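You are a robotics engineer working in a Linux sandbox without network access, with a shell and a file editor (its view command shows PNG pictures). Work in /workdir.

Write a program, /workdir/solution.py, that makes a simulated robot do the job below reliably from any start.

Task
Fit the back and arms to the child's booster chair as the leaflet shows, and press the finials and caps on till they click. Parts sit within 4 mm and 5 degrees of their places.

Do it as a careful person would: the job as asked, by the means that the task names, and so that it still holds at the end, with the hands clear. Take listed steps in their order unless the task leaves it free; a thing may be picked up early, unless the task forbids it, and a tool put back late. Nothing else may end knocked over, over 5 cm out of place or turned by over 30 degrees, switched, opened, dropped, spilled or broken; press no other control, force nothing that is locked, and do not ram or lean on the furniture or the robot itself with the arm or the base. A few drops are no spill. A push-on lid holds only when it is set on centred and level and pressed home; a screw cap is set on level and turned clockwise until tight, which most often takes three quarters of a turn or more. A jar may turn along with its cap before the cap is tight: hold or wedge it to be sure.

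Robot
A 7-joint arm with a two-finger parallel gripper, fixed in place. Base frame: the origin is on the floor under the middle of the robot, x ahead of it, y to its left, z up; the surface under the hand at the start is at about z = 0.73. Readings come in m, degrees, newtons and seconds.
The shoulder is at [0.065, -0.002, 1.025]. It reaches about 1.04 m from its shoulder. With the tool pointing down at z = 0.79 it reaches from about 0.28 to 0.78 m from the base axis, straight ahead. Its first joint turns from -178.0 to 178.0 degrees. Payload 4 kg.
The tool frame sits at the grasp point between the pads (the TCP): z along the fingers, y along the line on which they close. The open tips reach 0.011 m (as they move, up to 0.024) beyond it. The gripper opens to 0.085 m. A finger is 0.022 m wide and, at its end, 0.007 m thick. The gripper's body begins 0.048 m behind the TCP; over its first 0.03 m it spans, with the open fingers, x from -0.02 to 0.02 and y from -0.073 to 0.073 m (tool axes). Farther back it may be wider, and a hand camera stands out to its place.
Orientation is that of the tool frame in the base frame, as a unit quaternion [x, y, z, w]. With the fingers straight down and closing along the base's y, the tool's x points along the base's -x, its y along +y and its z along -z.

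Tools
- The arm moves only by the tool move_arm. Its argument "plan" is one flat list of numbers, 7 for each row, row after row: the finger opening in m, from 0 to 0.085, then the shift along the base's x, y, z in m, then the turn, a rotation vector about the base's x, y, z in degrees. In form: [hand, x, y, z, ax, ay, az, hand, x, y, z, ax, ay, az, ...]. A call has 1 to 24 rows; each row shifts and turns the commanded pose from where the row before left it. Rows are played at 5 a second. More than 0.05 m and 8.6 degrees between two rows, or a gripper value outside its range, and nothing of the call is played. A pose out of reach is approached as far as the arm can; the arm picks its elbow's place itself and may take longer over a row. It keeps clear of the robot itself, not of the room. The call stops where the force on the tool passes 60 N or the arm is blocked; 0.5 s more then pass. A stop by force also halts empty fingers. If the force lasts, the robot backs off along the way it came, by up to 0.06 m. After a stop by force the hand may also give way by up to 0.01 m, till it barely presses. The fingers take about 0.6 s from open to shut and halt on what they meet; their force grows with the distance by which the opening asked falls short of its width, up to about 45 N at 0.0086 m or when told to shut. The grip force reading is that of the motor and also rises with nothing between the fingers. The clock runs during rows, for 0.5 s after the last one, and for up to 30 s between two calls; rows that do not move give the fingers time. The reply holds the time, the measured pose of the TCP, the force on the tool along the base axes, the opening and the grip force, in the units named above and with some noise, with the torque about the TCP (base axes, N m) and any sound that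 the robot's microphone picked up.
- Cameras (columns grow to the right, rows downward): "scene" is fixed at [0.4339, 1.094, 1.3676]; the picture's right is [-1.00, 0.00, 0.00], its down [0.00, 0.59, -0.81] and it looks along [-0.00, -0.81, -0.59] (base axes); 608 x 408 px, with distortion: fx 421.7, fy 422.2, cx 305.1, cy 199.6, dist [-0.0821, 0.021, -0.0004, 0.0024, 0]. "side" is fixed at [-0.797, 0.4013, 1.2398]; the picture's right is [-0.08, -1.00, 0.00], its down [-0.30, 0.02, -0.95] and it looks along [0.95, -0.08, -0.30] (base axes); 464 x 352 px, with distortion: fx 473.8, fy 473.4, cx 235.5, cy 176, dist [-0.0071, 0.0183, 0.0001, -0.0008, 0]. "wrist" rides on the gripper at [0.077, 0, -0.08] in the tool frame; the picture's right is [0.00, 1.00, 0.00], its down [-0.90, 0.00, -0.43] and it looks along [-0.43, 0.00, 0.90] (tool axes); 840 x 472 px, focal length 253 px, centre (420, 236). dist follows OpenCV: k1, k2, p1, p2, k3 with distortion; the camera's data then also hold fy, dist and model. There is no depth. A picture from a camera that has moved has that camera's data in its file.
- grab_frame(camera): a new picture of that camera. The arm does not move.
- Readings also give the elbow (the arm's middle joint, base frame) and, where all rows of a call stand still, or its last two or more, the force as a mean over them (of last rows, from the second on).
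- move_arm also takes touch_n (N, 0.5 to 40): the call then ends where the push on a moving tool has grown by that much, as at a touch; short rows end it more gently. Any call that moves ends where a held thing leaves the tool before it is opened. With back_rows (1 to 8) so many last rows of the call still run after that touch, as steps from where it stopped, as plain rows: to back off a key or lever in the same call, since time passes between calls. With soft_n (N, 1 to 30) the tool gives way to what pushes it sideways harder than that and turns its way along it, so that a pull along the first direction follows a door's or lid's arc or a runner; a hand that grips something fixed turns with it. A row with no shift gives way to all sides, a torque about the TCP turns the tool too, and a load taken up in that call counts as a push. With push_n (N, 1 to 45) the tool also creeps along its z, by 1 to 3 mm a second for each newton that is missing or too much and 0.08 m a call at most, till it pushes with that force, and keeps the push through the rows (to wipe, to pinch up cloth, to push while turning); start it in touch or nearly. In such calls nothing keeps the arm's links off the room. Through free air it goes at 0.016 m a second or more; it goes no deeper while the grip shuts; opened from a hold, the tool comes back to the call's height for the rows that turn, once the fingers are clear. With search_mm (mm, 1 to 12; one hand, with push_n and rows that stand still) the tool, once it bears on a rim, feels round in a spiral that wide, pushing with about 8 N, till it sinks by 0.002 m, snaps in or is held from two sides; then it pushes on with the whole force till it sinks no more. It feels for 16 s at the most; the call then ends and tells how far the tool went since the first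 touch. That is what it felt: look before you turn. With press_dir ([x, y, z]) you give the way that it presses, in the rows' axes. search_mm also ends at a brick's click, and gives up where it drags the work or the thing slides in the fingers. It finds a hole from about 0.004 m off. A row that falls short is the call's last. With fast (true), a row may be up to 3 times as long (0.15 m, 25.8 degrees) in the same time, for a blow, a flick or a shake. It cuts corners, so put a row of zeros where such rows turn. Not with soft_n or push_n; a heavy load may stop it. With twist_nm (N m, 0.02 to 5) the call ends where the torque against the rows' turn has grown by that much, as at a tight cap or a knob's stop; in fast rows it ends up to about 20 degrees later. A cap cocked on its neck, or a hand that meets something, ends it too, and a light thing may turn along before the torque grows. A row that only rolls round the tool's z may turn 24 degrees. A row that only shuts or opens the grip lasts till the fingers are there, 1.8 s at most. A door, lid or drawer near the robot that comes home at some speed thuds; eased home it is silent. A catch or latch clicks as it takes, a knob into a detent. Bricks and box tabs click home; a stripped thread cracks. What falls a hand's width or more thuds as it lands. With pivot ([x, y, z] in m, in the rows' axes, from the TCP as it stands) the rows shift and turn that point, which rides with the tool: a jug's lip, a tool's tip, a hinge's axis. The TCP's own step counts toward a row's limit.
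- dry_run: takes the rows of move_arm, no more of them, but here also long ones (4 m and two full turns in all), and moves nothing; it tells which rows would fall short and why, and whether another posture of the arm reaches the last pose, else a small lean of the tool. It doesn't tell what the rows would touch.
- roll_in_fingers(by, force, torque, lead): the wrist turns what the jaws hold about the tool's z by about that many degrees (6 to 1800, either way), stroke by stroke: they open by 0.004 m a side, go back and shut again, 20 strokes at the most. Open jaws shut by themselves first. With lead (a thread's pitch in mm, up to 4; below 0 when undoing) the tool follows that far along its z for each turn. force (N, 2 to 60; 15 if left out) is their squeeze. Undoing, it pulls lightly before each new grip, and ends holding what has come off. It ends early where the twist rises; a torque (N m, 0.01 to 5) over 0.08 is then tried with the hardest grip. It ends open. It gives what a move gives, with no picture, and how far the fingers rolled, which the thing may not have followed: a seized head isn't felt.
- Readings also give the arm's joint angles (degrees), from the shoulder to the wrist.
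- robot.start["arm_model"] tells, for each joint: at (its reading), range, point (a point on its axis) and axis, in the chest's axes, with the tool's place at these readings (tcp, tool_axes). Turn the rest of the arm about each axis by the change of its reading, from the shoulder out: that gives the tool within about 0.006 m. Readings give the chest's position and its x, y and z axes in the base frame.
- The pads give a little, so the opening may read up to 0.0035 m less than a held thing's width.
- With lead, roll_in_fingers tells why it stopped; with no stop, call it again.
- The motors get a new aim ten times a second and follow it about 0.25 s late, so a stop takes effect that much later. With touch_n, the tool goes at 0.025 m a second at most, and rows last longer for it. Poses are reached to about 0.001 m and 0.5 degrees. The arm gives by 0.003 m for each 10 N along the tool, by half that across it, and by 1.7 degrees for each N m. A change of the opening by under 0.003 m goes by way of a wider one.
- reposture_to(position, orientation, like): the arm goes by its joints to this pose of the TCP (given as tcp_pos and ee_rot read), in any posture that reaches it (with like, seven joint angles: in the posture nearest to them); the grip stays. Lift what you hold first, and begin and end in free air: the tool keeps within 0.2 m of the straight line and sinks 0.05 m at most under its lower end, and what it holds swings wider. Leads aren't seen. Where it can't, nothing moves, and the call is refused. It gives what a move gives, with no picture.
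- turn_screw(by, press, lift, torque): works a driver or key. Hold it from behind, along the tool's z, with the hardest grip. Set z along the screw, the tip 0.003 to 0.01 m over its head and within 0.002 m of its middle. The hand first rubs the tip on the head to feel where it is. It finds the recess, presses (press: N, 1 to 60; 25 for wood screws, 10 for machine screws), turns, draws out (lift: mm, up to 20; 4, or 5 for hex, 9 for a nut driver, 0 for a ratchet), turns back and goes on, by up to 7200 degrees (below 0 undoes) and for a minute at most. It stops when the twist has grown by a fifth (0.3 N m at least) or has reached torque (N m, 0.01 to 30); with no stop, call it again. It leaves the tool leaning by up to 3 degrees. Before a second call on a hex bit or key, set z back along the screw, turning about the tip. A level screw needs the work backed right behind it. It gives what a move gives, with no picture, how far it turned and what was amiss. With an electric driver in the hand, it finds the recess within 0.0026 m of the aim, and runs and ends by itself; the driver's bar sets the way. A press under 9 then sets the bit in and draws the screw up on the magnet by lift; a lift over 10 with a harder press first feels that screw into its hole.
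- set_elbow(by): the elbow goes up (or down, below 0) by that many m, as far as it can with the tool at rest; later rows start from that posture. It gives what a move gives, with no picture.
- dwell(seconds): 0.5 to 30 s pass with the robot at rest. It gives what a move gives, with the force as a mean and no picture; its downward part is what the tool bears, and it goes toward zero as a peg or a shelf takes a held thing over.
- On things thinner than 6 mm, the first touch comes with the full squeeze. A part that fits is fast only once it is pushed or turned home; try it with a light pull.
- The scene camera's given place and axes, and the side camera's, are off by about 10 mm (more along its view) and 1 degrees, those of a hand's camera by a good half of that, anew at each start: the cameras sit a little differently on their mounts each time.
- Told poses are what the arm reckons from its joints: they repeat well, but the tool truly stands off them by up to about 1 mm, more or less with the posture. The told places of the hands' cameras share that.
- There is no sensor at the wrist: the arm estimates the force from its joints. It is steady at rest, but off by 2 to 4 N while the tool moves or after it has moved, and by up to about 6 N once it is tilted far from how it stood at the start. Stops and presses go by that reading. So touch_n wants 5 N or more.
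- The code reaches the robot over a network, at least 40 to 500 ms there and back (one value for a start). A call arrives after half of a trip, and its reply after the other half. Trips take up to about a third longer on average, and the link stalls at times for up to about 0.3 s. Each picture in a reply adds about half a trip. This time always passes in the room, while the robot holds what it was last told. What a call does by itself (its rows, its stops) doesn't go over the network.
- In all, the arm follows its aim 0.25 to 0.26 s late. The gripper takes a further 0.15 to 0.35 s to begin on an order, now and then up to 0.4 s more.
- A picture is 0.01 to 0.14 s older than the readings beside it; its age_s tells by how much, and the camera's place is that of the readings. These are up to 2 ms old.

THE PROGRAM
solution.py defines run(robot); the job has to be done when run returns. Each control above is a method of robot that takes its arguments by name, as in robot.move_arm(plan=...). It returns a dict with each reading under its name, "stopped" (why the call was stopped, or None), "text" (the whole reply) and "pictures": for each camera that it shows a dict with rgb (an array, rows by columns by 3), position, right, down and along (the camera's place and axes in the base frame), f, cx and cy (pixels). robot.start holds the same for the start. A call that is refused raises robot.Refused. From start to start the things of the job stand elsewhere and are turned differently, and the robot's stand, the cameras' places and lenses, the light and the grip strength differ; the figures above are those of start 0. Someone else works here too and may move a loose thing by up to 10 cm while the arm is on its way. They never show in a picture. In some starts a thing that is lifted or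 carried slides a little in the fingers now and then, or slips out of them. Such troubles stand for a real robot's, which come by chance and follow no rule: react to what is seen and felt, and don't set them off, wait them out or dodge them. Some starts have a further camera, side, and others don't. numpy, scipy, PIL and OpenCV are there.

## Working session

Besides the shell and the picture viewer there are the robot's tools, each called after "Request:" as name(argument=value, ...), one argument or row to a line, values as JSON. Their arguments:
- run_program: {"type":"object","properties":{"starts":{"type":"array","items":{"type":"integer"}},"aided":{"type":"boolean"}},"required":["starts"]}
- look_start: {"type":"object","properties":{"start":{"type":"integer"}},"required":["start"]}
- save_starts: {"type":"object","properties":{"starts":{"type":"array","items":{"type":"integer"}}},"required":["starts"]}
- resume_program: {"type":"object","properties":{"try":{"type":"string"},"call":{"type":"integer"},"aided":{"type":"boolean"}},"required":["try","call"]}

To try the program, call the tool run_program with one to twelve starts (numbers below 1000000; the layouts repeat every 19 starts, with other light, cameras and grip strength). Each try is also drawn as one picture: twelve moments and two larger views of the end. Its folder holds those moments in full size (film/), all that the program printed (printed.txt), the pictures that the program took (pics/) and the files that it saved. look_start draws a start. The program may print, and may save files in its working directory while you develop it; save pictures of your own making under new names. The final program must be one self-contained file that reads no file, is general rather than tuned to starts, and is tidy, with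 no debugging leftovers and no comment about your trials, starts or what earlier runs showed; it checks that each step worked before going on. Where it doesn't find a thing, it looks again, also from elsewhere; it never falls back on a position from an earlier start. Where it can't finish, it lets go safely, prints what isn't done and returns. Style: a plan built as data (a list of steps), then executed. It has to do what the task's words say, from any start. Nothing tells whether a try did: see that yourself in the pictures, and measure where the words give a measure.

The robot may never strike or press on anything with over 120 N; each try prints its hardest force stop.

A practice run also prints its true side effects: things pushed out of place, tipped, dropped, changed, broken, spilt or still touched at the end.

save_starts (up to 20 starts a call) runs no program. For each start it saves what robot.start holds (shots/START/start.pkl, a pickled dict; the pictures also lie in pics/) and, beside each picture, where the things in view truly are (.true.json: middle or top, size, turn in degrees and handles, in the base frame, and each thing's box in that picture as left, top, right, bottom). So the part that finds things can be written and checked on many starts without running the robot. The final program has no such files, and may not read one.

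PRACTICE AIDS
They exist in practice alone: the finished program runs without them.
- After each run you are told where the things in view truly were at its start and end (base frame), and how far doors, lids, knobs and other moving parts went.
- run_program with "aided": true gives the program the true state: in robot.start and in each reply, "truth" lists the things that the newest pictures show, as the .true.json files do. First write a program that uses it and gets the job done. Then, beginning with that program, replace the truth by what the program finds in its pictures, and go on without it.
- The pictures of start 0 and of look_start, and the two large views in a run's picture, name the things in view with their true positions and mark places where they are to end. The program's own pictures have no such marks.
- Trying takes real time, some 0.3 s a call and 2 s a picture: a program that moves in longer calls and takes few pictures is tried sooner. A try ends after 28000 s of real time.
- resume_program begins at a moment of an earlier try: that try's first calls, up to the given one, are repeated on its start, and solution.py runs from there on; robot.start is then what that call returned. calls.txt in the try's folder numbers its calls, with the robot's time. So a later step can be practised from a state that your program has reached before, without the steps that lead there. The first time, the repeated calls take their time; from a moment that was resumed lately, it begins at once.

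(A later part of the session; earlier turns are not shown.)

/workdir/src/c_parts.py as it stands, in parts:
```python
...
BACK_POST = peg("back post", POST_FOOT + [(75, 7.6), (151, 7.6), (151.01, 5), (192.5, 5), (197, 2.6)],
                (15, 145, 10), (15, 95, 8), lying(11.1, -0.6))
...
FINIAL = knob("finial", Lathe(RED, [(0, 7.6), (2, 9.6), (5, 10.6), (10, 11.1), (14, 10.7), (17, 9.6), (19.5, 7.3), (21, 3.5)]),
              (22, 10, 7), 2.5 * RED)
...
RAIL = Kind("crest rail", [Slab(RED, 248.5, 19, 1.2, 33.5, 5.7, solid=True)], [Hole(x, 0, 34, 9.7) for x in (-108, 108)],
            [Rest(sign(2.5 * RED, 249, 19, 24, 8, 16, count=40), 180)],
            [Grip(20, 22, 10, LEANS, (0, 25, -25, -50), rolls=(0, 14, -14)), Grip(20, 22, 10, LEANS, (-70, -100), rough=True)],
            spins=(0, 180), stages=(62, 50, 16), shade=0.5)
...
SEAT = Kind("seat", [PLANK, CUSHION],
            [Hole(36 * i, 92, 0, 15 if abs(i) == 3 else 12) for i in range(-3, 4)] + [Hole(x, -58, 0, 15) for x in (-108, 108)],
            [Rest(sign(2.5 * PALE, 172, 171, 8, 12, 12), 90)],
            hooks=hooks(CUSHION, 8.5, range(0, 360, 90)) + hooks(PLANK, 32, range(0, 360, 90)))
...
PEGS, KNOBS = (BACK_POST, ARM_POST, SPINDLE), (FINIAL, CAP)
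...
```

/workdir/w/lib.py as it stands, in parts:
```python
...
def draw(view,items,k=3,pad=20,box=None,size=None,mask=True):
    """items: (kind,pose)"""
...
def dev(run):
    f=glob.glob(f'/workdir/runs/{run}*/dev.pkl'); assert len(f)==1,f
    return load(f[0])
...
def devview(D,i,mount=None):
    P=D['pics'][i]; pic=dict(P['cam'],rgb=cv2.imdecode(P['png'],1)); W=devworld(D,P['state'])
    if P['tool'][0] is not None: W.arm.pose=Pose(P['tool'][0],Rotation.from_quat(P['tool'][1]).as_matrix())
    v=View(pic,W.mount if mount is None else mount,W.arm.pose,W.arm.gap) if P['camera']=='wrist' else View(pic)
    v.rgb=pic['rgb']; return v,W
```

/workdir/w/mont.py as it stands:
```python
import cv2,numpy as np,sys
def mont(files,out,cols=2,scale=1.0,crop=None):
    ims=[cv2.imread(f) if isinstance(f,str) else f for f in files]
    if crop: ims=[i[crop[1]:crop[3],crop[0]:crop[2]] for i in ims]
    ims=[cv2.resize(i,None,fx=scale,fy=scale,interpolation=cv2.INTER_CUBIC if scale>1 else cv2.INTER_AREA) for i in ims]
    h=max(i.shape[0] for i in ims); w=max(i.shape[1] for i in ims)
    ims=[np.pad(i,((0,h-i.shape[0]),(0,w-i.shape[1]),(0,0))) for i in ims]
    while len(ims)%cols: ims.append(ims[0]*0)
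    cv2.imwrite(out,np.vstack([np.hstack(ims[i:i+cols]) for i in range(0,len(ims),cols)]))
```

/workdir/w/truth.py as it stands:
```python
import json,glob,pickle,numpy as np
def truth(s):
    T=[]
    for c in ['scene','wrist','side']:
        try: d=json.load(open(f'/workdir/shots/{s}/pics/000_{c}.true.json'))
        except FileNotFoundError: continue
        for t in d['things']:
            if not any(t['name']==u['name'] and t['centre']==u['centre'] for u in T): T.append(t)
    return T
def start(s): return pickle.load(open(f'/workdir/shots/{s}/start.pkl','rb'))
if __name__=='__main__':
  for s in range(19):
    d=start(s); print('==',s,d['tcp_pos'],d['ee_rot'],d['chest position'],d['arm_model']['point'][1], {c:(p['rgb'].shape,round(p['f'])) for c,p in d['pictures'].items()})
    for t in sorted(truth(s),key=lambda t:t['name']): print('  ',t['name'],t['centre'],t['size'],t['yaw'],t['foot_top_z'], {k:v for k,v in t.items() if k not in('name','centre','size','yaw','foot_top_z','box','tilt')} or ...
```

View /workdir/runs/018_start13/film.png

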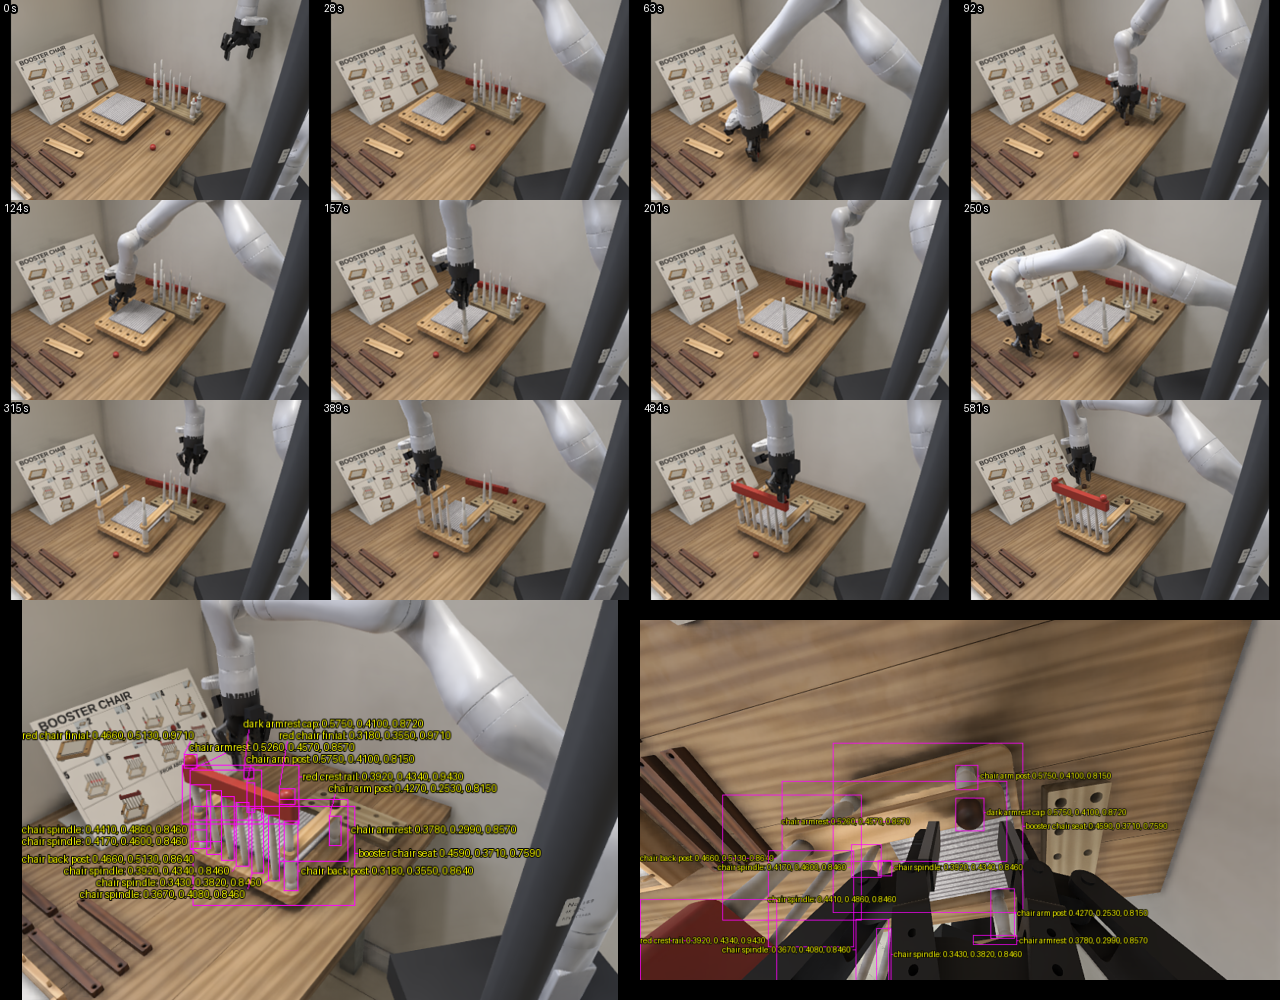

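```bash
cd /workdir && grep -n "" runs/018_start13/dev.txt | sed -n '/== fit.*crest/,$p' | cut -d: -f2- | cut -c1-220
```

```text
[243 439.1] == fit (state 84) crest rail 
[243 439.1] == take (state 85) cost 4.7 crest rail
[244 443.2]   move 13  [0.7148 0.8051] [15 37  0 13] F [-1.0, 0.3, 0.5] T [-0.1, -0.04, -0.13] gap 38.0
[245 443.2] PIC 73 wrist
[245 443.2]     fit crest rail  sup 0.94 n 159 [-0.7  0.5  0.   0.   0.   0.2] lean 0.0
[246 446.1]   move 9 {'touch_n': 8.0} [0.7135 0.7654] [15 37  0 14] F [0.1, -1.4, -0.2] T [-0.04, -0.04, -0.11] gap 38.0
[247 447.4]   move 1  [0.7135 0.7663] [15 37  0 14] F [0.7, -1.7, 1.0] T [-0.02, 0.09, 0.08] gap 20.1
[248 448.7]   move 3  [0.7138 0.8053] [15 37  0 14] F [-0.2, 0.1, -3.5] T [-0.2, 0.04, -0.15] gap 20.1
[249 452.5]   move 13  [0.5454 1.0243] [53 -6  0  0] F [0.8, 0.3, -2.1] T [-0.2, 0.21, -0.14] gap 20.1
[249 452.5] == lower (state 86) 
[250 452.5] PIC 74 wrist
[250 452.5]     fit seat  sup 0.76 n 229 [ 0.6  0.2  1.1 -0.   0.1 -0. ] lean 0.1
[250 452.5]     held crest rail sup 0.93 ends 0.76 n 55 pads [-0.1 -0.7 -0.1] origin [ 0.6 -0.6 -0.1] [-0.3  1.8 -0. ] lean 1.6 z 0.9886
[250 452.5]        true-held [ 1.8 -0.4 -0.1] tilt 0
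[251 454.7]   move 6 {'touch_n': 8.0} [0.5469 1.0125] [53 -6 -3  0] F [0.5, -1.0, -0.6] T [0.22, 0.05, 0.0] gap 20.1
[252 454.7] PIC 75 wrist
[252 454.7]     fit seat  sup 0.84 n 211 [-0.1 -0.4  0.6 -0.1  0.1 -0. ] lean 0.1
[252 454.7]     held crest rail sup 0.96 ends 0.78 n 57 pads [-0.   0.4 -0.1] origin [ 0.1  0.4 -0.1] [ 0.1  0.5 -0.1] lean 0.4 z 0.9768
[252 454.7]        true-held [ 2.3 -0.2 -0.9] tilt 2
[253 458.0]   move 11 {'touch_n': 8.0} [0.5472 0.9778] [53 -6 -3  0] F [0.9, 0.7, -1.9] T [-0.2, 0.22, 0.05] gap 20.1
[254 458.0] PIC 76 wrist
[254 458.0]     fit seat  sup 0.90 n 237 [ 0.1  0.5  1.1 -0.1  0.   0.1] lean 0.1
[254 458.0]     held crest rail sup 0.87 ends 0.71 n 55 pads [ 0.   0.1 -0. ] origin [-0.2  0.1 -0. ] [-0.  -0.4 -0.1] lean 0.7 z 0.9422
[254 458.0]        true-held [ 2.1 -1.5 -0.5] tilt 2
[255 460.5]   move 7 {'touch_n': 8.0} [0.5461 0.9609] [53 -6 -2  0] F [-0.4, 1.7, -0.6] T [-0.45, 0.08, -0.12] gap 20.1
[255 460.5] == press (state 87) crest rail
[256 462.3]   move 7 {'touch_n': 10.0} [0.5472 0.9608] [53 -6 -2  0] F [0.3, 0.2, -0.3] T [-0.27, 0.17, -0.03] gap 20.1 stopped in row 5: TOUCH; the commanded pose now lies on the row's line, as far along as the tool got
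[256 462.3] == let_go (state 88) seat
[257 463.6]   move 1  [0.5472 0.9609] [53 -6 -2  0] F [0.4, 0.7, -1.5] T [-0.44, 0.36, -0.15] gap 38.4
[258 464.7]   move 2  [0.5467 0.991 ] [53 -6 -2  0] F [0.7, -0.9, -1.1] T [0.0, 0.22, -0.27] gap 38.4
[258 464.7] == verify (state 89) crest rail 
[259 464.7] PIC 77 wrist
[259 464.7]     fit seat  sup 0.92 n 267 [-0.1 -0.7  0.7 -0.   0.1 -0. ] lean 0.1
[259 464.7]     fit crest rail  sup 0.93 n 131 [ 1.3  0.2 -0.7 -0.1 -0.1 -0. ] lean 0.2
[259 464.7] == fit (state 90) finial 
[259 464.7] == take (state 91) cost 0.0 finial
[260 469.8]   move 13  [0.5388 0.7969] [8 7 0 0] F [-0.1, -0.4, -1.6] T [0.0, 0.17, -0.19] gap 40.7
[261 469.8] PIC 78 wrist
[261 469.8]     fit finial  sup 1.00 n 39 [-0.9  0.2  0.   0.   0.   0. ] lean 0.0
[262 473.4]   move 9 {'touch_n': 8.0} [0.5371 0.7566] [8 7 0 0] F [-0.5, -0.2, -0.6] T [-0.14, 0.2, 0.05] gap 40.7
[263 474.9]   move 1  [0.5371 0.7567] [8 7 0 0] F [-0.5, -0.5, -0.5] T [-0.06, 0.15, 0.03] gap 22.8
[264 476.2]   move 3  [0.5381 0.7967] [8 7 0 0] F [0.0, -0.4, -1.8] T [0.03, 0.21, -0.16] gap 22.8
[265 479.6]   move 12  [0.4386 1.0154] [54 -8  0  0] F [2.1, -0.6, -0.6] T [0.17, 0.52, -0.18] gap 22.8
[265 479.6] == lower (state 92) 
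[266 479.6] PIC 79 wrist
[266 479.6]     fit seat  sup 0.98 n 177 [-0.3 -0.1  0.2 -0.   0.   0. ] lean 0.0
[266 479.6]     held finial sup 0.89 ends 0.77 n 21 pads [ 1.4 -0.4  0.2] origin [ 1.5 -0.4  0.2] [ 0.1  0.3 -0. ] lean 0.1 z 0.9886
[266 479.6]        true-held [0.7 0.8 0.1] tilt 0
[267 481.9]   move 6 {'touch_n': 8.0} [0.4369 1.0029] [54 -7 -1  0] F [1.4, 0.0, 0.4] T [-0.16, 0.4, -0.14] gap 22.8
[268 481.9] PIC 80 wrist
[268 481.9]     fit seat  sup 1.00 n 167 [-0.2  0.2  0.4 -0.1  0.   0. ] lean 0.1
[268 481.9]     held finial sup 0.91 ends 0.80 n 20 pads [-0.1 -0.1 -0. ] origin [-0.1 -0.1 -0. ] [ 0.  0. -0.] lean 0.2 z 0.9761
[268 481.9]        true-held [ 1.1 -0.  -0.4] tilt 0
[269 484.4]   move 7 {'touch_n': 8.0} [0.4376 0.9866] [54 -7  0  0] F [1.5, 0.4, 3.9] T [-0.31, 0.52, 0.15] gap 22.8 heard: snap
[269 484.4] == press (state 93) finial
[270 486.5]   move 7 {'touch_n': 15.0} [0.4381 0.9796] [54 -7  0  0] F [0.7, -0.5, 13.8] T [-0.23, 0.16, -0.01] gap 22.8
[271 488.6]   move 7 {'touch_n': 25.0} [0.4382 0.9682] [54 -7  0  0] F [1.4, 0.4, 15.1] T [-0.2, 0.14, -0.02] gap 22.4
[272 490.7]   move 7 {'touch_n': 38.0} [0.4392 0.9583] [54 -7  0  0] F [0.5, -0.6, 18.5] T [-0.2, 0.18, 0.08] gap 22.8
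[272 490.7] == let_go (state 94) seat
[273 492.4]   move 1  [0.4389 0.9583] [54 -7  0  0] F [0.4, 0.2, 1.6] T [-0.16, 0.14, 0.01] gap 41.0
[274 493.5]   move 2  [0.4363 0.9896] [54 -7  0  0] F [-0.3, -0.5, -1.1] T [-0.01, 0.24, -0.31] gap 41.0
[274 493.5] == verify (state 95) finial 
[275 493.5] PIC 81 wrist
[275 493.5]     fit seat  sup 1.00 n 165 [-0.   0.3  0.5 -0.1  0.   0.1] lean 0.1
[275 493.5]     fit finial  sup 0.94 n 36 [1.4 0.3 2.1 0.1 0.1 0. ] lean 0.1
[275 493.5] == fit (state 96) finial 
[275 493.5] == take (state 97) cost 0.4 finial
[276 497.9]   move 14  [0.5277 0.796 ] [ 62 -30  10   0] F [0.4, 0.0, 1.4] T [-0.09, 0.23, -0.13] gap 39.9
[277 497.9] PIC 82 wrist
[277 497.9]     fit finial  sup 0.94 n 31 [-0.4  0.7  0.   0.   0.   0. ] lean 0.0
[278 500.8]   move 9 {'touch_n': 8.0} [0.5274 0.7566] [ 62 -30  10   0] F [0.0, -0.8, 2.4] T [-0.19, 0.25, 0.05] gap 39.9
[279 502.1]   move 1  [0.5275 0.7566] [ 62 -30  10   0] F [-0.5, -0.5, 2.3] T [-0.12, 0.12, 0.11] gap 22.0
[280 503.4]   move 3  [0.5271 0.7966] [ 62 -30  10   0] F [0.5, -2.0, -2.1] T [0.11, 0.15, -0.05] gap 22.0
[281 506.6]   move 11  [0.6498 1.0163] [52 -5 10  0] F [-0.6, 0.3, 0.1] T [-0.12, 0.08, -0.2] gap 22.0
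[281 506.6] == lower (state 98) 
[282 506.6] PIC 83 wrist
[282 506.6]     fit seat  sup 0.82 n 178 [ 3.3 -0.5 -0.1 -0.   0.  -0.2] lean 0.0
[282 506.6]     held finial sup 0.76 ends 0.73 n 21 pads [ 0.4 -0.1  0. ] origin [ 0.5 -0.1  0. ] [-0.   0.5  0. ] lean 0.4 z 0.9897
[282 506.6]        true-held [3.9 0.6 0.8] tilt 0
[283 508.9]   move 6 {'touch_n': 8.0} [0.6535 1.003 ] [52 -5  9  0] F [-0.5, 0.5, 0.8] T [-0.26, -0.01, -0.16] gap 22.0
[284 508.9] PIC 84 wrist
[284 508.9]     fit seat  sup 0.86 n 157 [ 0.6  0.5  0.  -0.   0.  -0. ] lean 0.0
[284 508.9]     held finial sup 0.87 ends 0.76 n 19 pads [-0.4 -0.4 -0. ] origin [-0.4 -0.4 -0. ] [ 0.  0. -0.] lean 0.2 z 0.9763
[284 508.9]        true-held [ 5.4 -0.3  0.7] tilt 1
[285 511.5]   move 7 {'touch_n': 8.0} [0.6549 0.9971] [52 -5  9  0] F [0.0, 0.5, -0.5] T [-0.33, -0.02, -0.15] gap 22.0 stopped in row 7: TOUCH; the commanded pose now lies on the row's line, as far along as the tool got
[286 512.4]   move 1  [0.6544 1.0022] [52 -5  9  0] F [0.1, 1.0, -0.8] T [-0.13, -0.02, -0.15] gap 22.0
[287 512.4] PIC 85 wrist
[287 512.4]     fit seat  sup 0.86 n 159 [-0.1 -0.1 -0.  -0.   0.   0. ] lean 0.0
[287 512.4]     held finial sup 0.91 ends 0.81 n 20 pads [0.5 0.8 0.1] origin [-1.1  0.8 -0.3] [-0.  -7.3  0. ] lean 7.4 z 0.9756
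[287 512.4]        true-held [ 5.9 -0.4 -0. ] tilt 11
[288 515.5]   move 10 {'touch_n': 8.0} [0.6517 0.9861] [52 -5 17  0] F [0.8, -0.5, 4.3] T [-0.11, 0.35, 0.26] gap 22.0
[288 515.5] == press (state 99) finial
[289 517.6]   move 7 {'touch_n': 15.0} [0.6533 0.9849] [52 -5 18  0] F [-0.8, -2.8, 16.6] T [0.01, 0.21, -0.08] gap 22.0 heard: snap
[290 519.7]   move 7 {'touch_n': 25.0} [0.6539 0.9772] [52 -5 18  0] F [0.7, -1.8, 20.4] T [-0.08, 0.24, 0.07] gap 22.0
[291 521.8]   move 7 {'touch_n': 38.0} [0.6546 0.9656] [52 -5 18  0] F [-0.1, -1.7, 20.6] T [-0.12, -0.02, 0.0] gap 21.7
[291 521.8] == let_go (state 100) seat
[292 523.6]   move 1  [0.6549 0.9654] [52 -5 18  0] F [0.6, -0.3, 0.9] T [-0.16, 0.31, -0.02] gap 39.5
[293 525.1]   move 3  [0.6521 0.999 ] [52 -5 17  0] F [-0.1, -0.6, -0.5] T [0.05, -0.05, -0.13] gap 39.5
[293 525.1] == verify (state 101) finial 
[294 525.1] PIC 86 wrist
[294 525.1]     fit seat  sup 0.80 n 189 [-1.8  0.2  0.  -0.   0.  -0. ] lean 0.0
[294 525.1]     fit finial  sup 0.81 n 34 [-2.7  0.1  0.4 -0.1 -0.3  0. ] lean 0.3
[294 525.1] == fit (state 102) cap 
[294 525.1] == take (state 103) cost 0.0 cap
[295 530.1]   move 15  [0.4802 0.7973] [4 0 0 0] F [1.3, 0.0, -0.1] T [0.0, 0.21, -0.12] gap 39.5
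[296 530.1] PIC 87 wrist
[296 530.1]     fit cap  sup 1.00 n 36 [-1.7  0.4  0.   0.   0.   0. ] lean 0.0
[297 533.0]   move 9 {'touch_n': 8.0} [0.4786 0.7572] [4 0 0 0] F [0.9, 0.2, 0.1] T [-0.03, 0.22, -0.09] gap 39.5
[298 534.3]   move 1  [0.4786 0.7574] [4 0 0 0] F [0.9, 0.1, -0.1] T [-0.01, 0.19, -0.08] gap 20.5
[299 535.6]   move 3  [0.4788 0.7969] [4 0 0 0] F [-0.1, 0.3, -0.6] T [-0.03, 0.2, -0.18] gap 20.5
[300 538.4]   move 9  [0.4464 0.918 ] [35 -3  0  0] F [-0.4, -0.6, -0.2] T [-0.18, -0.09, 0.04] gap 20.5
[300 538.4] == lower (state 104) 
[301 538.4] PIC 88 wrist
[301 538.4]     fit seat  sup 0.93 n 266 [-2.4 -0.2  0.5 -0.   0.   0.3] lean 0.0
[301 538.4]     held cap sup 0.60 ends 0.65 n 15 pads [ 1.  -0.1  0.1] origin [ 1.1 -0.1  0.1] [0.  0.2 0. ] lean 0.2 z 0.8911
[301 538.4]        true-held [-21.1 -65.1  42.4] tilt 0
[302 540.7]   move 6 {'touch_n': 8.0} [0.4437 0.9068] [34 -3  0  0] F [-0.9, -0.7, 1.7] T [0.0, 0.09, 0.0] gap 20.5
[303 540.7] PIC 89 wrist
[303 540.7]     fit seat  sup 0.97 n 259 [-0.1  0.   0.6  0.   0.1 -0. ] lean 0.1
[303 540.7]     held cap sup 0.78 ends 0.81 n 17 pads [0.5 0.1 0. ] origin [-1.1  0.1  0.1] [-0.  -6.8  0. ] lean 6.6 z 0.8799
[303 540.7]        true-held [-0.2 -0.9 73.1] tilt 0
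[304 543.8]   move 10 {'touch_n': 8.0} [0.4411 0.8899] [35 -3  6  0] F [-0.6, -0.3, 5.3] T [-0.03, 0.2, 0.02] gap 20.5 heard: snap
[304 543.8] == press (state 105) cap
[305 546.1]   move 7 {'touch_n': 15.0} [0.4422 0.8887] [34 -3  7  0] F [-0.4, -0.9, -0.4] T [0.16, -0.1, -0.05] gap 20.5 stopped in row 7: TOUCH; the commanded pose now lies on the row's line, as far along as the tool go
[306 548.2]   move 7 {'touch_n': 25.0} [0.4432 0.888 ] [35 -3  7  0] F [-3.0, -2.4, 22.4] T [-0.14, -0.15, -0.06] gap 20.5
[307 550.3]   move 7 {'touch_n': 38.0} [0.4442 0.8883] [35 -3  7  0] F [-7.9, -5.0, 44.8] T [-0.25, 0.35, -0.26] gap 20.5
[307 550.3] == let_go (state 106) seat
[308 552.5]   move 1  [0.4434 0.8883] [35 -3  7  0] F [0.0, 0.0, -0.8] T [-0.43, 0.24, -0.14] gap 38.4
[309 553.8]   move 3  [0.4411 0.9143] [35 -3  7  0] F [0.0, -0.2, -0.8] T [-0.09, 0.2, -0.25] gap 38.4
[309 553.8] == verify (state 107) cap 
[310 553.8] PIC 90 wrist
[310 553.8]     fit seat  sup 0.96 n 282 [0.5 0.2 0.4 0.  0.1 0.1] lean 0.1
[310 553.8]     fit cap  sup 0.97 n 38 [-1.1  0.5  0.  -0.2 -0.1 -0. ] lean 0.2
[310 553.8] == fit (state 108) cap 
[310 553.8] == take (state 109) cost 0.0 cap
[311 557.3]   move 8  [0.6699 0.796 ] [ 29 -14  -1   0] F [0.6, -0.6, -2.6] T [-0.14, 0.21, -0.03] gap 38.4
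[312 557.3] PIC 91 wrist
[312 557.3]     fit cap  sup 0.97 n 39 [-1.4 -0.4  0.   0.   0.   0. ] lean 0.0
[313 560.2]   move 9 {'touch_n': 8.0} [0.6692 0.7564] [ 29 -14  -1   0] F [-0.3, -0.5, 0.2] T [0.03, 0.32, -0.18] gap 38.4
[314 561.5]   move 1  [0.669  0.7561] [ 29 -14  -1   0] F [-0.3, -0.9, -0.2] T [-0.02, 0.15, 0.0] gap 20.9
[315 562.8]   move 3  [0.6687 0.7961] [ 29 -14  -1   0] F [1.1, -2.0, -0.7] T [0.18, 0.23, -0.25] gap 20.9
[316 565.4]   move 8  [0.6575 0.9175] [39 -7  0  0] F [0.7, -1.7, 0.0] T [0.01, 0.05, -0.09] gap 20.9
[316 565.4] == lower (state 110) 
[317 565.4] PIC 92 wrist
[317 565.4]     fit seat  sup 0.56 n 187 [-0.2 -0.5  0.5  0.   0.  -0.3] lean 0.0
[317 565.4]     held cap sup 0.90 ends 0.88 n 18 pads [ 0.2  0.1 -0. ] origin [ 0.3  0.1 -0. ] [-0.1  0.5  0. ] lean 0.1 z 0.8908
[317 565.4]        true-held [ 1.8 -0.1 -1. ] tilt 1
[318 567.7]   move 6 {'touch_n': 8.0} [0.6566 0.9054] [39 -7 -1  0] F [-0.2, -0.5, 1.4] T [0.02, 0.03, 0.07] gap 20.9
[319 567.7] PIC 93 wrist
[319 567.7]     fit seat  sup 0.54 n 165 [ 0.2 -0.2  0.7  0.   0.   0.1] lean 0.0
[319 567.7]     held cap sup 0.68 ends 0.79 n 15 pads [ 0.1 -0.2 -0. ] origin [ 0.2 -0.2 -0. ] [ 0.   0.2 -0. ] lean 0.6 z 0.8787
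[319 567.7]        true-held [ 2.4 -0.2 -1.1] tilt 1
[320 570.2]   move 7 {'touch_n': 8.0} [0.6571 0.8889] [38 -7 -1  0] F [-0.3, 0.1, 3.5] T [-0.42, 0.13, -0.15] gap 20.9 heard: snap
[320 570.2] == press (state 111) cap
[321 572.3]   move 7 {'touch_n': 15.0} [0.6584 0.8871] [39 -6 -1  0] F [-2.2, 0.1, 14.0] T [-0.23, -0.03, -0.15] gap 20.9
[322 574.4]   move 7 {'touch_n': 25.0} [0.6589 0.8871] [39 -6  0  0] F [-5.3, -2.2, 29.4] T [-0.61, 0.09, -0.01] gap 20.9
[323 576.5]   move 7 {'touch_n': 38.0} [0.6596 0.8869] [39 -6  0  0] F [-7.1, -5.5, 43.8] T [-0.66, 0.55, -0.11] gap 20.9
[323 576.5] == let_go (state 112) seat
[324 578.9]   move 1  [0.6599 0.8872] [39 -6  0  0] F [-0.1, 0.6, -1.9] T [-0.24, 0.06, -0.16] gap 38.8
[325 580.5]   move 4  [0.6566 0.9133] [39 -7 -1  0] F [1.0, -0.2, -1.5] T [-0.08, 0.11, -0.27] gap 38.8
[325 580.5] == verify (state 113) cap 
[326 580.5] PIC 94 wrist
[326 580.5]     fit seat  sup 0.50 n 172 [-0.1 -0.   0.3 -0.   0.   0.1] lean 0.0
[326 580.5]     fit cap  sup 1.00 n 36 [-0.7  0.1 -0.4  0.3 -0.2  0. ] lean 0.4
```

```bash
cd /workdir && sed -n '1,/== fit.*crest/p' runs/018_start13/dev.txt | cut -c1-170 | grep -v "PIC\|== let_go\|== press\|== lower" | head -150
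```

```text
[  0   0.0] == survey (state 0)
[  1   1.2]   move 2  [0.3297 1.0699] [  -4 -176    0    0] F [1.5, -0.1, -1.4] T [0.0, 0.4, -0.21] gap 85.1
[  2   3.6]   set_ 0 {'by': 0.15} [0.3295 1.0702] [  -4 -176    0    0] F [0.2, -0.1, -0.9] T [0.01, 0.19, -0.15] gap 85.1 out of reach, approached as far as the arm can:
[  3   6.5]   move 11  [0.3302 1.0703] [  43 -175    0    0] F [0.5, -1.3, 0.3] T [0.13, -0.01, -0.06] gap 85.1
[  4  15.2]   repo 0  [0.33   1.0699] [42  0  0  0] F [1.5, -0.5, -1.3] T [-0.1, 0.26, -0.16] gap 85.1
[  5  17.2]   move 4  [0.4105 1.0798] [22  0 15  0] F [-0.3, 0.3, 1.0] T [-0.25, 0.15, -0.1] gap 0.0
[  7  18.9]   move 3  [0.5504 1.0796] [26  0 30  0] F [-0.8, 0.6, 0.1] T [-0.4, -0.22, 0.2] gap 0.0
[  9  22.3]   move 8  [0.5505 1.0799] [62  0 30  0] F [-0.3, 0.0, 0.1] T [-0.24, 0.0, -0.17] gap 0.0
[ 11  24.1]   move 3  [0.4101 1.0799] [64  0 15  0] F [0.3, -0.7, 0.5] T [0.03, 0.43, -0.04] gap 0.0
[ 13  28.0]   move 11  [0.61   1.0109] [ 43 -70   0   0] F [-0.5, -0.1, -1.3] T [0.04, 0.08, -0.08] gap 0.0
[ 14  28.0]     find_seat True
[ 14  28.0]     find_rack True
[ 15  35.9]   move 17  [0.6398 0.9109] [43 60  0  0] F [-0.4, -0.3, -0.8] T [-0.25, 0.15, 0.13] gap 85.1
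[ 16  35.9]     fit_rack 0.6525969334763405
[ 16  35.9]     find_loose [0.753 0.186 0.73 ]
[ 16  35.9]     find_loose [0.388 0.667 0.73 ]
[ 16  35.9]     find_loose [0.465 0.63  0.73 ]
[ 16  35.9]     find_loose [0.326 0.328 0.73 ]
[ 16  35.9]     find_loose [0.594 0.079 0.73 ]
[ 16  35.9]     find_loose [0.647 0.326 0.73 ]
[ 16  35.9]     find_loose [0.399 0.254 0.73 ]
[ 16  35.9] == draw_seat_near (state 1)
[ 16  35.9] == rearrange (state 2) finial  
[ 16  35.9] == take (state 3) cost 0.0 finial
[ 17  51.5]   move 8  [0.4222 0.7963] [51 -6  0  0] F [1.7, 0.0, -1.6] T [0.03, 0.45, -0.07] gap 40.7
[ 18  51.5]     fit finial  sup 1.00 n 39 [-0.7 -0.1  0.   0.   0.   0. ] lean 0.0
[ 19  54.4]   move 9 {'touch_n': 8.0} [0.4222 0.7555] [51 -6  0  0] F [0.0, -0.4, 0.1] T [-0.19, 0.16, 0.03] gap 40.7
[ 20  55.9]   move 1  [0.422  0.7553] [51 -6  0  0] F [-0.4, -0.5, -0.3] T [-0.04, 0.1, 0.08] gap 22.8
[ 21  57.2]   move 3  [0.4217 0.7959] [51 -6  0  0] F [0.2, -2.0, -3.0] T [0.03, 0.14, -0.09] gap 22.8
[ 21  57.2] == set_down (state 4) cost 0.0 finial
[ 22  59.1]   move 5  [0.53   0.7854] [62 15  0  0] F [-0.1, 0.5, -0.4] T [-0.12, 0.05, -0.19] gap 22.8
[ 23  61.6]   move 9 {'touch_n': 8.0} [0.5301 0.7548] [62 15  0  0] F [-0.9, -1.1, 5.6] T [-0.03, 0.18, 0.05] gap 22.8
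[ 24  63.3]   move 1  [0.5298 0.7548] [62 15  0  0] F [0.0, -0.7, -0.2] T [0.09, -0.03, -0.04] gap 40.3
[ 25  64.4]   move 2  [0.5297 0.7841] [62 15  0  0] F [-1.1, 0.5, -2.9] T [-0.21, 0.11, -0.11] gap 40.3
[ 25  64.4] == rearrange (state 6) cap  
[ 25  64.4] == take (state 7) cost 0.0 cap
[ 26  69.1]   move 9  [0.4236 0.7957] [37 -7  0  0] F [0.2, 1.1, -1.1] T [-0.48, 0.45, -0.24] gap 39.5
[ 27  69.1]     fit cap  sup 0.13 n 38 [ 0.4 -1.7  0.   0.   0.   0. ] lean 0.0
[ 27  69.1] !!  take the cap is not where it was
[ 27  69.1] !!  rearrange the cap is not where it was
[ 27  69.1] !!  draw_seat_near the cap is not where it was
[ 27  69.1] == recover (state 8)
[ 28  70.3]   move 1  [0.4241 0.7956] [37 -7  0  0] F [0.1, 1.0, -1.3] T [-0.39, 0.23, -0.15] gap 39.5
[ 29  71.8]   move 3  [0.4239 0.8492] [37 -7  0  0] F [0.6, 1.9, -1.2] T [-0.44, 0.27, -0.16] gap 39.5
[ 29  71.8] == search (state 9)
[ 30  73.7]   move 6  [0.4098 1.0793] [23  0 15  0] F [0.2, 0.7, -1.8] T [-0.25, 0.12, -0.2] gap 0.0
[ 32  76.3]   move 4  [0.5496 1.0782] [27  0 30  0] F [0.1, 0.4, 0.3] T [-0.2, 0.11, -0.24] gap 0.0
[ 34  79.7]   move 8  [0.5497 1.0789] [63  0 30  0] F [1.0, 1.1, 0.0] T [-0.13, 0.14, -0.3] gap 0.0
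[ 36  81.7]   move 4  [0.4099 1.0786] [66  0 15  0] F [0.8, -0.9, 0.4] T [0.35, 0.21, 0.01] gap 0.0
[ 38  85.1]   move 12  [0.6006 1.0483] [ 43 -70   0   0] F [-0.2, 1.0, 0.0] T [-0.4, 0.05, -0.02] gap 0.0
[ 39  85.1]     fit_rack 0.6706686910235571
[ 39  85.1]     find_loose [0.46  0.245 0.73 ]
[ 39  85.1] == draw_seat_near (state 10)
[ 39  85.1] == rearrange (state 11) cap  
[ 39  85.1] == take (state 12) cost 0.0 cap
[ 40  91.9]   move 8  [0.4692 0.7951] [31 -1  0  0] F [-0.5, -0.1, 0.7] T [-0.24, 0.26, -0.06] gap 38.8
[ 41  91.9]     fit cap  sup 0.97 n 36 [-1.1  0.1  0.   0.   0.   0. ] lean 0.0
[ 42  94.9]   move 9 {'touch_n': 8.0} [0.4683 0.7548] [32 -2  0  0] F [0.6, 0.4, 1.1] T [-0.19, 0.19, -0.05] gap 38.8
[ 43  97.0]   move 1  [0.4684 0.7551] [32 -2  0  0] F [0.5, 0.4, 1.6] T [-0.19, 0.21, -0.08] gap 20.5
[ 44  98.3]   move 3  [0.4682 0.7953] [32 -2  0  0] F [0.7, 0.9, -2.0] T [-0.26, 0.32, -0.44] gap 20.5
[ 44  98.3] == set_down (state 13) cost 0.0 cap
[ 45 102.0]   move 14  [0.4809 0.7849] [5 0 0 0] F [0.3, -1.5, -0.3] T [0.18, 0.22, -0.07] gap 20.5
[ 46 104.7]   move 9 {'touch_n': 8.0} [0.4793 0.7549] [4 0 0 0] F [0.2, 1.2, 1.4] T [-0.35, 0.15, -0.1] gap 20.5 stopped in row 9: TOUCH; the commanded pose now lies on t
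[ 47 106.0]   move 1  [0.4793 0.7549] [4 0 0 0] F [0.4, 1.3, 1.2] T [-0.42, 0.05, -0.01] gap 38.4
[ 48 107.1]   move 2  [0.4795 0.785 ] [4 0 0 0] F [0.4, 0.3, -0.6] T [-0.15, 0.21, -0.26] gap 38.4
[ 48 107.1] == pull (state 15) cost 0.4 seat
[ 49 114.6]   move 21  [0.76   0.8363] [43  5 16  0] F [0.5, 1.2, 0.8] T [-0.39, 0.26, -0.15] gap 70.3
[ 50 114.6]     fit seat  sup 0.87 n 169 [-0.8 -0.   0.   0.   0.  -0.1] lean 0.0
[ 51 118.2]   move 9 {'touch_n': 8.0} [0.759  0.7958] [43  5 16  0] F [0.5, 0.3, 0.0] T [-0.02, 0.36, -0.12] gap 70.3
[ 52 123.7]   move 24 {'touch_n': 30.0} [0.6508 0.8037] [42  5 17  0] F [8.4, 9.8, 5.9] T [-0.01, 0.34, -0.29] gap 70.3
[ 53 124.8]   move 2 {'touch_n': 30.0} [0.6413 0.8038] [42  5 17  0] F [7.8, 8.5, 6.4] T [0.04, 0.34, -0.16] gap 70.3
[ 54 126.1]   move 3 {'touch_n': 30.0} [0.6423 0.8019] [42  5 16  0] F [1.5, 2.2, 2.3] T [-0.19, 0.12, -0.2] gap 70.3
[ 55 127.4]   move 3  [0.6406 0.8489] [42  5 16  0] F [2.1, 0.4, 1.7] T [-0.28, 0.49, -0.02] gap 70.3
[ 55 127.4] == search (state 16)
[ 56 130.1]   move 9  [0.4114 1.0801] [23  0 15  0] F [0.2, 0.3, -1.2] T [-0.14, 0.13, -0.06] gap 0.0
[ 58 131.9]   move 4  [0.5521 1.0804] [26  0 30  0] F [-1.7, -0.1, 0.7] T [-0.4, -0.03, -0.2] gap 0.0
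[ 60 134.6]   move 8  [0.5513 1.0795] [63  0 30  0] F [0.5, 0.6, 0.7] T [-0.34, 0.32, -0.21] gap 0.0
[ 62 136.4]   move 4  [0.4116 1.0797] [65  0 15  0] F [1.3, 1.0, 0.0] T [-0.24, 0.39, -0.1] gap 0.0
[ 64 139.8]   move 12  [0.6021 1.05  ] [ 43 -70   0   0] F [0.3, -1.1, 0.6] T [-0.09, 0.13, 0.02] gap 0.0
[ 65 139.8]     fit_rack 0.7017740928974158
[ 65 139.8] == lay_out (state 17)
[ 65 139.8] == fit (state 18) back post 
[ 65 139.8] == take (state 19) cost 0.0 back post
[ 66 144.2]   move 6  [0.6227 0.9876] [ 22 -25   0   0] F [0.2, 0.5, 0.8] T [-0.27, 0.25, -0.1] gap 32.7
[ 67 144.2]     fit_rack 0.35678088292939625
[ 67 144.2]     fit back post  sup 0.45 n 97 [ 0.   0.   0.   0.  -0.2  0. ] lean 0.2
[ 68 148.5]   move 15 {'touch_n': 8.0} [0.6221 0.9134] [ 22 -25   0   0] F [-0.2, 1.0, 1.7] T [-0.32, 0.11, -0.01] gap 32.7
[ 69 149.8]   move 1  [0.6221 0.9135] [ 22 -25   0   0] F [-0.1, 1.8, 1.2] T [-0.43, -0.02, -0.13] gap 14.8
[ 70 151.1]   move 3  [0.6219 0.954 ] [ 22 -25   0   0] F [-0.2, 0.8, -2.0] T [0.0, 0.21, -0.39] gap 14.8
[ 71 154.7]   move 13  [0.4396 0.9751] [54 -7  0  0] F [0.5, -0.2, -0.3] T [-0.12, 0.27, -0.07] gap 14.8
[ 72 154.7]     fit seat  sup 0.97 n 364 [-0.1 -0.2  0.4 -0.1  0.1 -0.1] lean 0.1
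[ 72 154.7]     held back post sup 0.50 ends 0.14 n 96 pads [0.6 2.  0.1] origin [0.4 0.4 0.1] [ 0.6 -0.1 -0. ] lean 0.6 z 0.8161
[ 72 154.7]        true-held [-1.  -0.7 -0.4] tilt 1
[ 73 157.3]   move 7 {'touch_n': 8.0} [0.4397 0.9582] [54 -8  0  1] F [0.5, 0.9, 1.2] T [-0.46, 0.25, -0.07] gap 14.8
[ 74 157.3]     fit seat  sup 0.97 n 358 [-0.1  0.5  0.4 -0.   0.1  0.1] lean 0.1
[ 74 157.3]     held back post sup 0.47 ends 0.14 n 92 pads [-0.1 -0.3 -0. ] origin [-0.8 -0.9 -0. ] [ 0.2 -0.2  0. ] lean 0.4 z 0.7993
[ 74 157.3]        true-held [-0.8 -0.6 -0.3] tilt 1
[ 75 160.4]   move 9 {'touch_n': 8.0} [0.4397 0.9336] [54 -8  0  1] F [0.4, -1.1, 3.9] T [0.04, 0.35, 0.14] gap 14.8
[ 76 162.1]   move 7 {'touch_n': 10.0} [0.4405 0.9334] [54 -8  1  1] F [0.7, -0.3, -0.2] T [-0.01, 0.33, 0.04] gap 14.8 stopped in row 5: TOUCH; the commanded pose now li
[ 77 163.4]   move 1  [0.4395 0.9335] [54 -8  0  1] F [1.2, -0.8, -0.5] T [-0.07, 0.39, -0.05] gap 32.3
[ 78 164.9]   move 4  [0.4391 1.004 ] [54 -8  0  1] F [0.2, -0.4, -0.6] T [0.0, 0.21, -0.29] gap 32.3
[ 78 164.9] == verify (state 23) back post 
[ 79 164.9]     fit seat  sup 0.97 n 367 [-0.2 -0.2  0.3 -0.1  0.  -0. ] lean 0.1
[ 79 164.9]     fit back post  sup 0.92 n 100 [ 0.7  0.2 -0.1  0.  -0.3 -0. ] lean 0.3
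[ 79 164.9] == fit (state 24) back post 
[ 79 164.9] == take (state 25) cost 0.1 back post
[ 80 168.7]   move 10  [0.606  0.9883] [26  1 -1  0] F [0.8, -1.8, 0.4] T [0.06, 0.27, -0.06] gap 32.3
[ 81 168.7]     fit_rack 0.32886820338605866
[ 81 168.7]     fit back post  sup 0.51 n 96 [ 0.   0.   0.  -0.2 -0.2 -0. ] lean 0.3
[ 82 173.0]   move 15 {'touch_n': 8.0} [0.6051 0.9136] [26  0 -1  0] F [0.8, 0.1, 1.4] T [-0.04, 0.25, 0.18] gap 32.3
[ 83 174.5]   move 1  [0.6052 0.9136] [26  0  0  0] F [1.0, -1.1, 0.5] T [-0.08, 0.21, 0.01] gap 14.8
[ 84 175.8]   move 3  [0.6047 0.9537] [26  0  0  0] F [1.0, -0.6, -1.2] T [-0.18, 0.28, -0.2] gap 14.8
[ 85 178.6]   move 9  [0.6521 0.9744] [52 -5  0  0] F [0.9, -0.7, -1.2] T [0.15, 0.26, -0.08] gap 14.8
[ 86 178.6]     fit seat  sup 0.84 n 287 [-0.2  0.3  0.3 -0.  -0.  -0. ] lean 0.1
[ 86 178.6]     held back post sup 0.48 ends 0.24 n 97 pads [1.6 0.8 0.3] origin [ 2.  -2.7  0.3] [ 1.4  0.2 -0. ] lean 1.1 z 0.8152
[ 86 178.6]        true-held [-0.9 -0.9 -0.3] tilt 0
[ 87 181.3]   move 7 {'touch_n': 8.0} [0.6502 0.9585] [52 -5  0  1] F [0.5, 0.0, 1.0] T [-0.12, 0.17, 0.02] gap 14.8
[ 88 181.3]     fit seat  sup 0.75 n 286 [ 0.1 -0.4  0.4 -0.  -0.1  0. ] lean 0.1
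[ 88 181.3]     held back post sup 0.48 ends 0.31 n 103 pads [-0.8  0.5 -0.2] origin [ 1.3  0.8 -0.2] [-0.1  0.8  0. ] lean 0.6 z 0.7995
[ 88 181.3]        true-held [-0.3 -1.  -1. ] tilt 1
[ 89 184.0]   move 9 {'touch_n': 8.0} [0.6516 0.9541] [52 -5 -1  1] F [-0.1, 0.6, 0.7] T [-0.3, 0.28, -0.16] gap 14.8 stopped in row 7: TOUCH; the commanded pose now lies
[ 90 184.9]   move 1  [0.6512 0.9574] [52 -5 -1  1] F [0.3, 0.4, -0.5] T [-0.3, 0.12, -0.27] gap 14.8
[ 91 184.9]     fit seat  sup 0.77 n 284 [ 0.2 -0.2  0.5 -0.  -0.1 -0. ] lean 0.1
[ 91 184.9]     held back post sup 0.52 ends 0.37 n 89 pads [ 1.9 -0.2  0.4] origin [-1.9  1.   0.4] [-0.5 -1.5 -0. ] lean 1.6 z 0.7980
[ 91 184.9]        true-held [-0.7 -0.9 -1.6] tilt 2
[ 92 188.0]   move 9 {'touch_n': 8.0} [0.6499 0.9335] [52 -5  0  1] F [0.8, -0.9, 2.5] T [0.01, 0.13, -0.1] gap 14.8
[ 93 190.0]   move 7 {'touch_n': 10.0} [0.6509 0.9334] [52 -5  1  1] F [0.1, -1.7, 1.6] T [0.0, 0.26, -0.12] gap 14.8 stopped in row 7: TOUCH; the commanded pose now lies
[ 94 191.3]   move 1  [0.6492 0.9335] [52 -5  1  1] F [0.6, -1.2, 0.4] T [0.05, 0.17, -0.03] gap 32.3
[ 95 193.0]   move 4  [0.6494 1.0026] [52 -5  1  1] F [-0.9, -0.3, -1.3] T [-0.11, 0.07, -0.17] gap 32.3
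[ 95 193.0] == verify (state 29) back post 
[ 96 193.0]     fit seat  sup 0.90 n 387 [-0.1  0.   0.3 -0.1 -0.  -0.1] lean 0.1
[ 96 193.0]     fit back post  sup 0.60 n 96 [ 0.8 -0.  -0.6  0.1 -0.  -0. ] lean 0.1
[ 96 193.0] == fit (state 30) arm post 
[ 96 193.0] == take (state 31) cost 0.0 arm post
[ 97 197.8]   move 14  [0.4356 0.8971] [13 -2  0  0] F [-0.6, 0.9, 0.7] T [-0.38, 0.18, -0.24] gap 27.7
[ 98 197.8]     fit_rack 0.5663796558455332
[ 98 197.8]     fit arm post  sup 0.60 n 54 [ 0.1  0.  -0.1 -0.1  1.3  0. ] lean 1.3
[ 99 200.8]   move 9 {'touch_n': 8.0} [0.4359 0.8576] [13 -3 -1  1] F [0.1, -0.1, -0.4] T [-0.08, 0.17, 0.13] gap 27.7
[100 202.1]   move 1  [0.4359 0.8577] [13 -3 -1  1] F [0.3, 0.1, 0.0] T [-0.01, 0.13, 0.02] gap 9.9
[101 203.3]   move 3  [0.4357 0.8977] [13 -3 -1  1] F [-1.6, -0.7, -0.4] T [0.08, 0.03, -0.21] gap 9.9
[102 206.1]   move 9  [0.4436 0.9186] [35 -3  0  0] F [0.3, -1.3, -1.0] T [0.15, 0.19, -0.12] gap 9.9
[103 206.1]     fit seat  sup 0.97 n 374 [-0.   0.3  0.7 -0.   0.   0.2] lean 0.0
[103 206.1]     held arm post sup 0.79 ends 0.22 n 59 pads [ 0.9 -0.1  0.1] origin [ 5.7 -1.  -0.1] [0.6 3.1 0. ] lean 2.8 z 0.8156
[103 206.1]        true-held [ 0.2  0.5 -0.7] tilt 1
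[104 209.0]   move 8 {'touch_n': 8.0} [0.444  0.9032] [34 -3 -3  1] F [-0.1, -0.2, -0.3] T [-0.14, 0.06, 0.06] gap 9.9
[105 209.0]     fit seat  sup 0.95 n 341 [0.2 0.2 0.9 0.  0.  0.1] lean 0.0
[105 209.0]     held arm post sup 0.80 ends 0.35 n 61 pads [ 0.6 -0.3 -0. ] origin [-0.2 -0.5  0. ] [ 0.1 -0.5 -0. ] lean 0.7 z 0.8000
[105 209.0]        true-held [ 0.2 -0.1 -0.2] tilt 2
[106 211.5]   move 9 {'touch_n': 8.0} [0.4438 0.8981] [35 -3 -3  1] F [1.1, -1.1, 0.3] T [0.05, 0.23, -0.2] gap 9.9 stopped in row 6: TOUCH; the commanded pose now lies o
[107 212.4]   move 1  [0.4434 0.9027] [34 -3 -3  1] F [0.1, -0.9, -1.6] T [-0.07, 0.17, -0.2] gap 9.9
```

```bash
cd /workdir && sed -n '/== fit.*spindle/,$p' runs/018_start9/dev.txt | cut -c1-170 | head -30; sed -n '/== fit.*spindle/,$p' runs/018_start2/dev.txt | cut -c1-170 | head -12
```

```text
[110 200.7] == fit (state 39) spindle 
[110 200.7] == take (state 40) cost 0.0 spindle
[111 204.5]   move 9  [0.4865 0.9511] [19 -5 -1 -1] F [0.3, -0.6, 2.6] T [0.1, 0.11, -0.02] gap 27.2
[112 204.5] PIC 35 wrist
[112 204.5]     fit_rack 0.531904415313052
[112 204.5]     fit spindle  sup 0.29 n 86 [ 0.   0.   0.  -0.2 -0.2 -0. ] lean 0.3
[112 204.5] !!  take the spindle is not where it was
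[112 204.5] !!  fit the spindle is not where it was
[112 204.5] == recover (state 41)
[113 205.8]   move 1  [0.4862 0.9516] [19 -5  0  0] F [-1.1, -0.5, 2.3] T [0.08, -0.1, -0.05] gap 27.2
[114 206.6]   move 1  [0.4862 0.9515] [19 -5 -1  0] F [-1.3, -0.5, 2.0] T [0.09, -0.11, -0.06] gap 27.2
[114 206.6] == search (state 42)
[115 208.1]   move 4  [0.4084 1.0792] [28  0 14  0] F [1.4, 0.4, 2.7] T [-0.02, 0.23, -0.07] gap 0.0
[116 208.1] PIC 36 wrist
[117 210.6]   move 4  [0.5479 1.0796] [31  0 30  0] F [2.4, 0.3, 2.7] T [-0.06, 0.61, -0.04] gap 0.0
[118 210.6] PIC 37 wrist
[119 213.9]   move 8  [0.5483 1.08  ] [68  0 29  0] F [0.3, -0.7, 2.5] T [-0.08, 0.18, -0.06] gap 0.0
[120 213.9] PIC 38 wrist
[121 215.8]   move 4  [0.4078 1.0795] [70  0 15  0] F [0.2, 2.0, 2.5] T [-0.25, 0.24, -0.13] gap 0.0
[122 215.8] PIC 39 wrist
[123 219.9]   move 12  [0.5988 1.0505] [ 48 -70  -1   0] F [1.6, -1.6, 2.0] T [0.27, 0.16, -0.07] gap 0.0
[124 219.9] PIC 40 wrist
[124 219.9]     fit_rack 0.7117863053455192
[124 219.9] == fit (state 43) spindle 
[124 219.9] == take (state 44) cost 0.0 spindle
[125 224.5]   move 8  [0.4869 0.9512] [19 -5 -1  0] F [0.6, 0.4, 2.4] T [0.04, 0.2, 0.01] gap 26.8
[126 224.5] PIC 41 wrist
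[126 224.5]     fit_rack 0.5215963169812774
[126 224.5]     fit spindle  sup 0.29 n 87 [ 0.   0.   0.  -0.1 -0.1  0. ] lean 0.2
[126 224.5] !!  take the spindle is not where it was
[125 238.7] == fit (state 43) spindle 
[125 238.7] == take (state 44) cost 0.0 spindle
[126 242.3]   move 6  [0.5072 0.9514] [36 -5  0  0] F [-0.5, -0.6, 0.1] T [-0.01, -0.01, 0.0] gap 26.7
[127 242.3] PIC 38 wrist
[127 242.3]     fit_rack 0.4423558002779776
[127 242.3]     fit spindle  sup 0.19 n 84 [-0.  -0.   0.  -0.1 -0.2  0. ] lean 0.2
[127 242.3] !!  take the spindle is not where it was
[127 242.3] !!  fit the spindle is not where it was
[127 242.3] == recover (state 45)
[128 243.9]   move 1  [0.5072 0.9524] [36 -5  0  0] F [0.5, -1.0, 0.8] T [0.07, 0.14, -0.06] gap 26.7
[129 244.9]   move 1  [0.5072 0.9524] [36 -5  0  0] F [0.6, -0.6, 1.2] T [0.02, 0.15, -0.07] gap 26.7
[129 244.9] == search (state 46)
```

```bash
cd /workdir/w && cat > t.py <<'E'
from lib import *
ims=[]
for run,i,kinds in [('018_start9',35,PEGS),('018_start2',38,PEGS),('018_start13',83,(SEAT,RAIL,BACK_POST,FINIAL))]:
    D=dev(run); v,W=devview(D,i)
    items=[(t.kind,t.pose) for t in W.things if t.kind in kinds and (t.host is W.rack or run=='018_start13')]
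    box=(210,60,630,472) if run!='018_start13' else (210,60,630,472)
    ims.append(np.vstack([cv2.resize(v.rgb[60:472,210:630,::-1],None,fx=1.5,fy=1.5,interpolation=cv2.INTER_CUBIC),draw(v,items,k=1.5,box=box)]))
cv2.imwrite('o.png',np.hstack(ims))
E
python3 t.py
```

```text
(no output)
```

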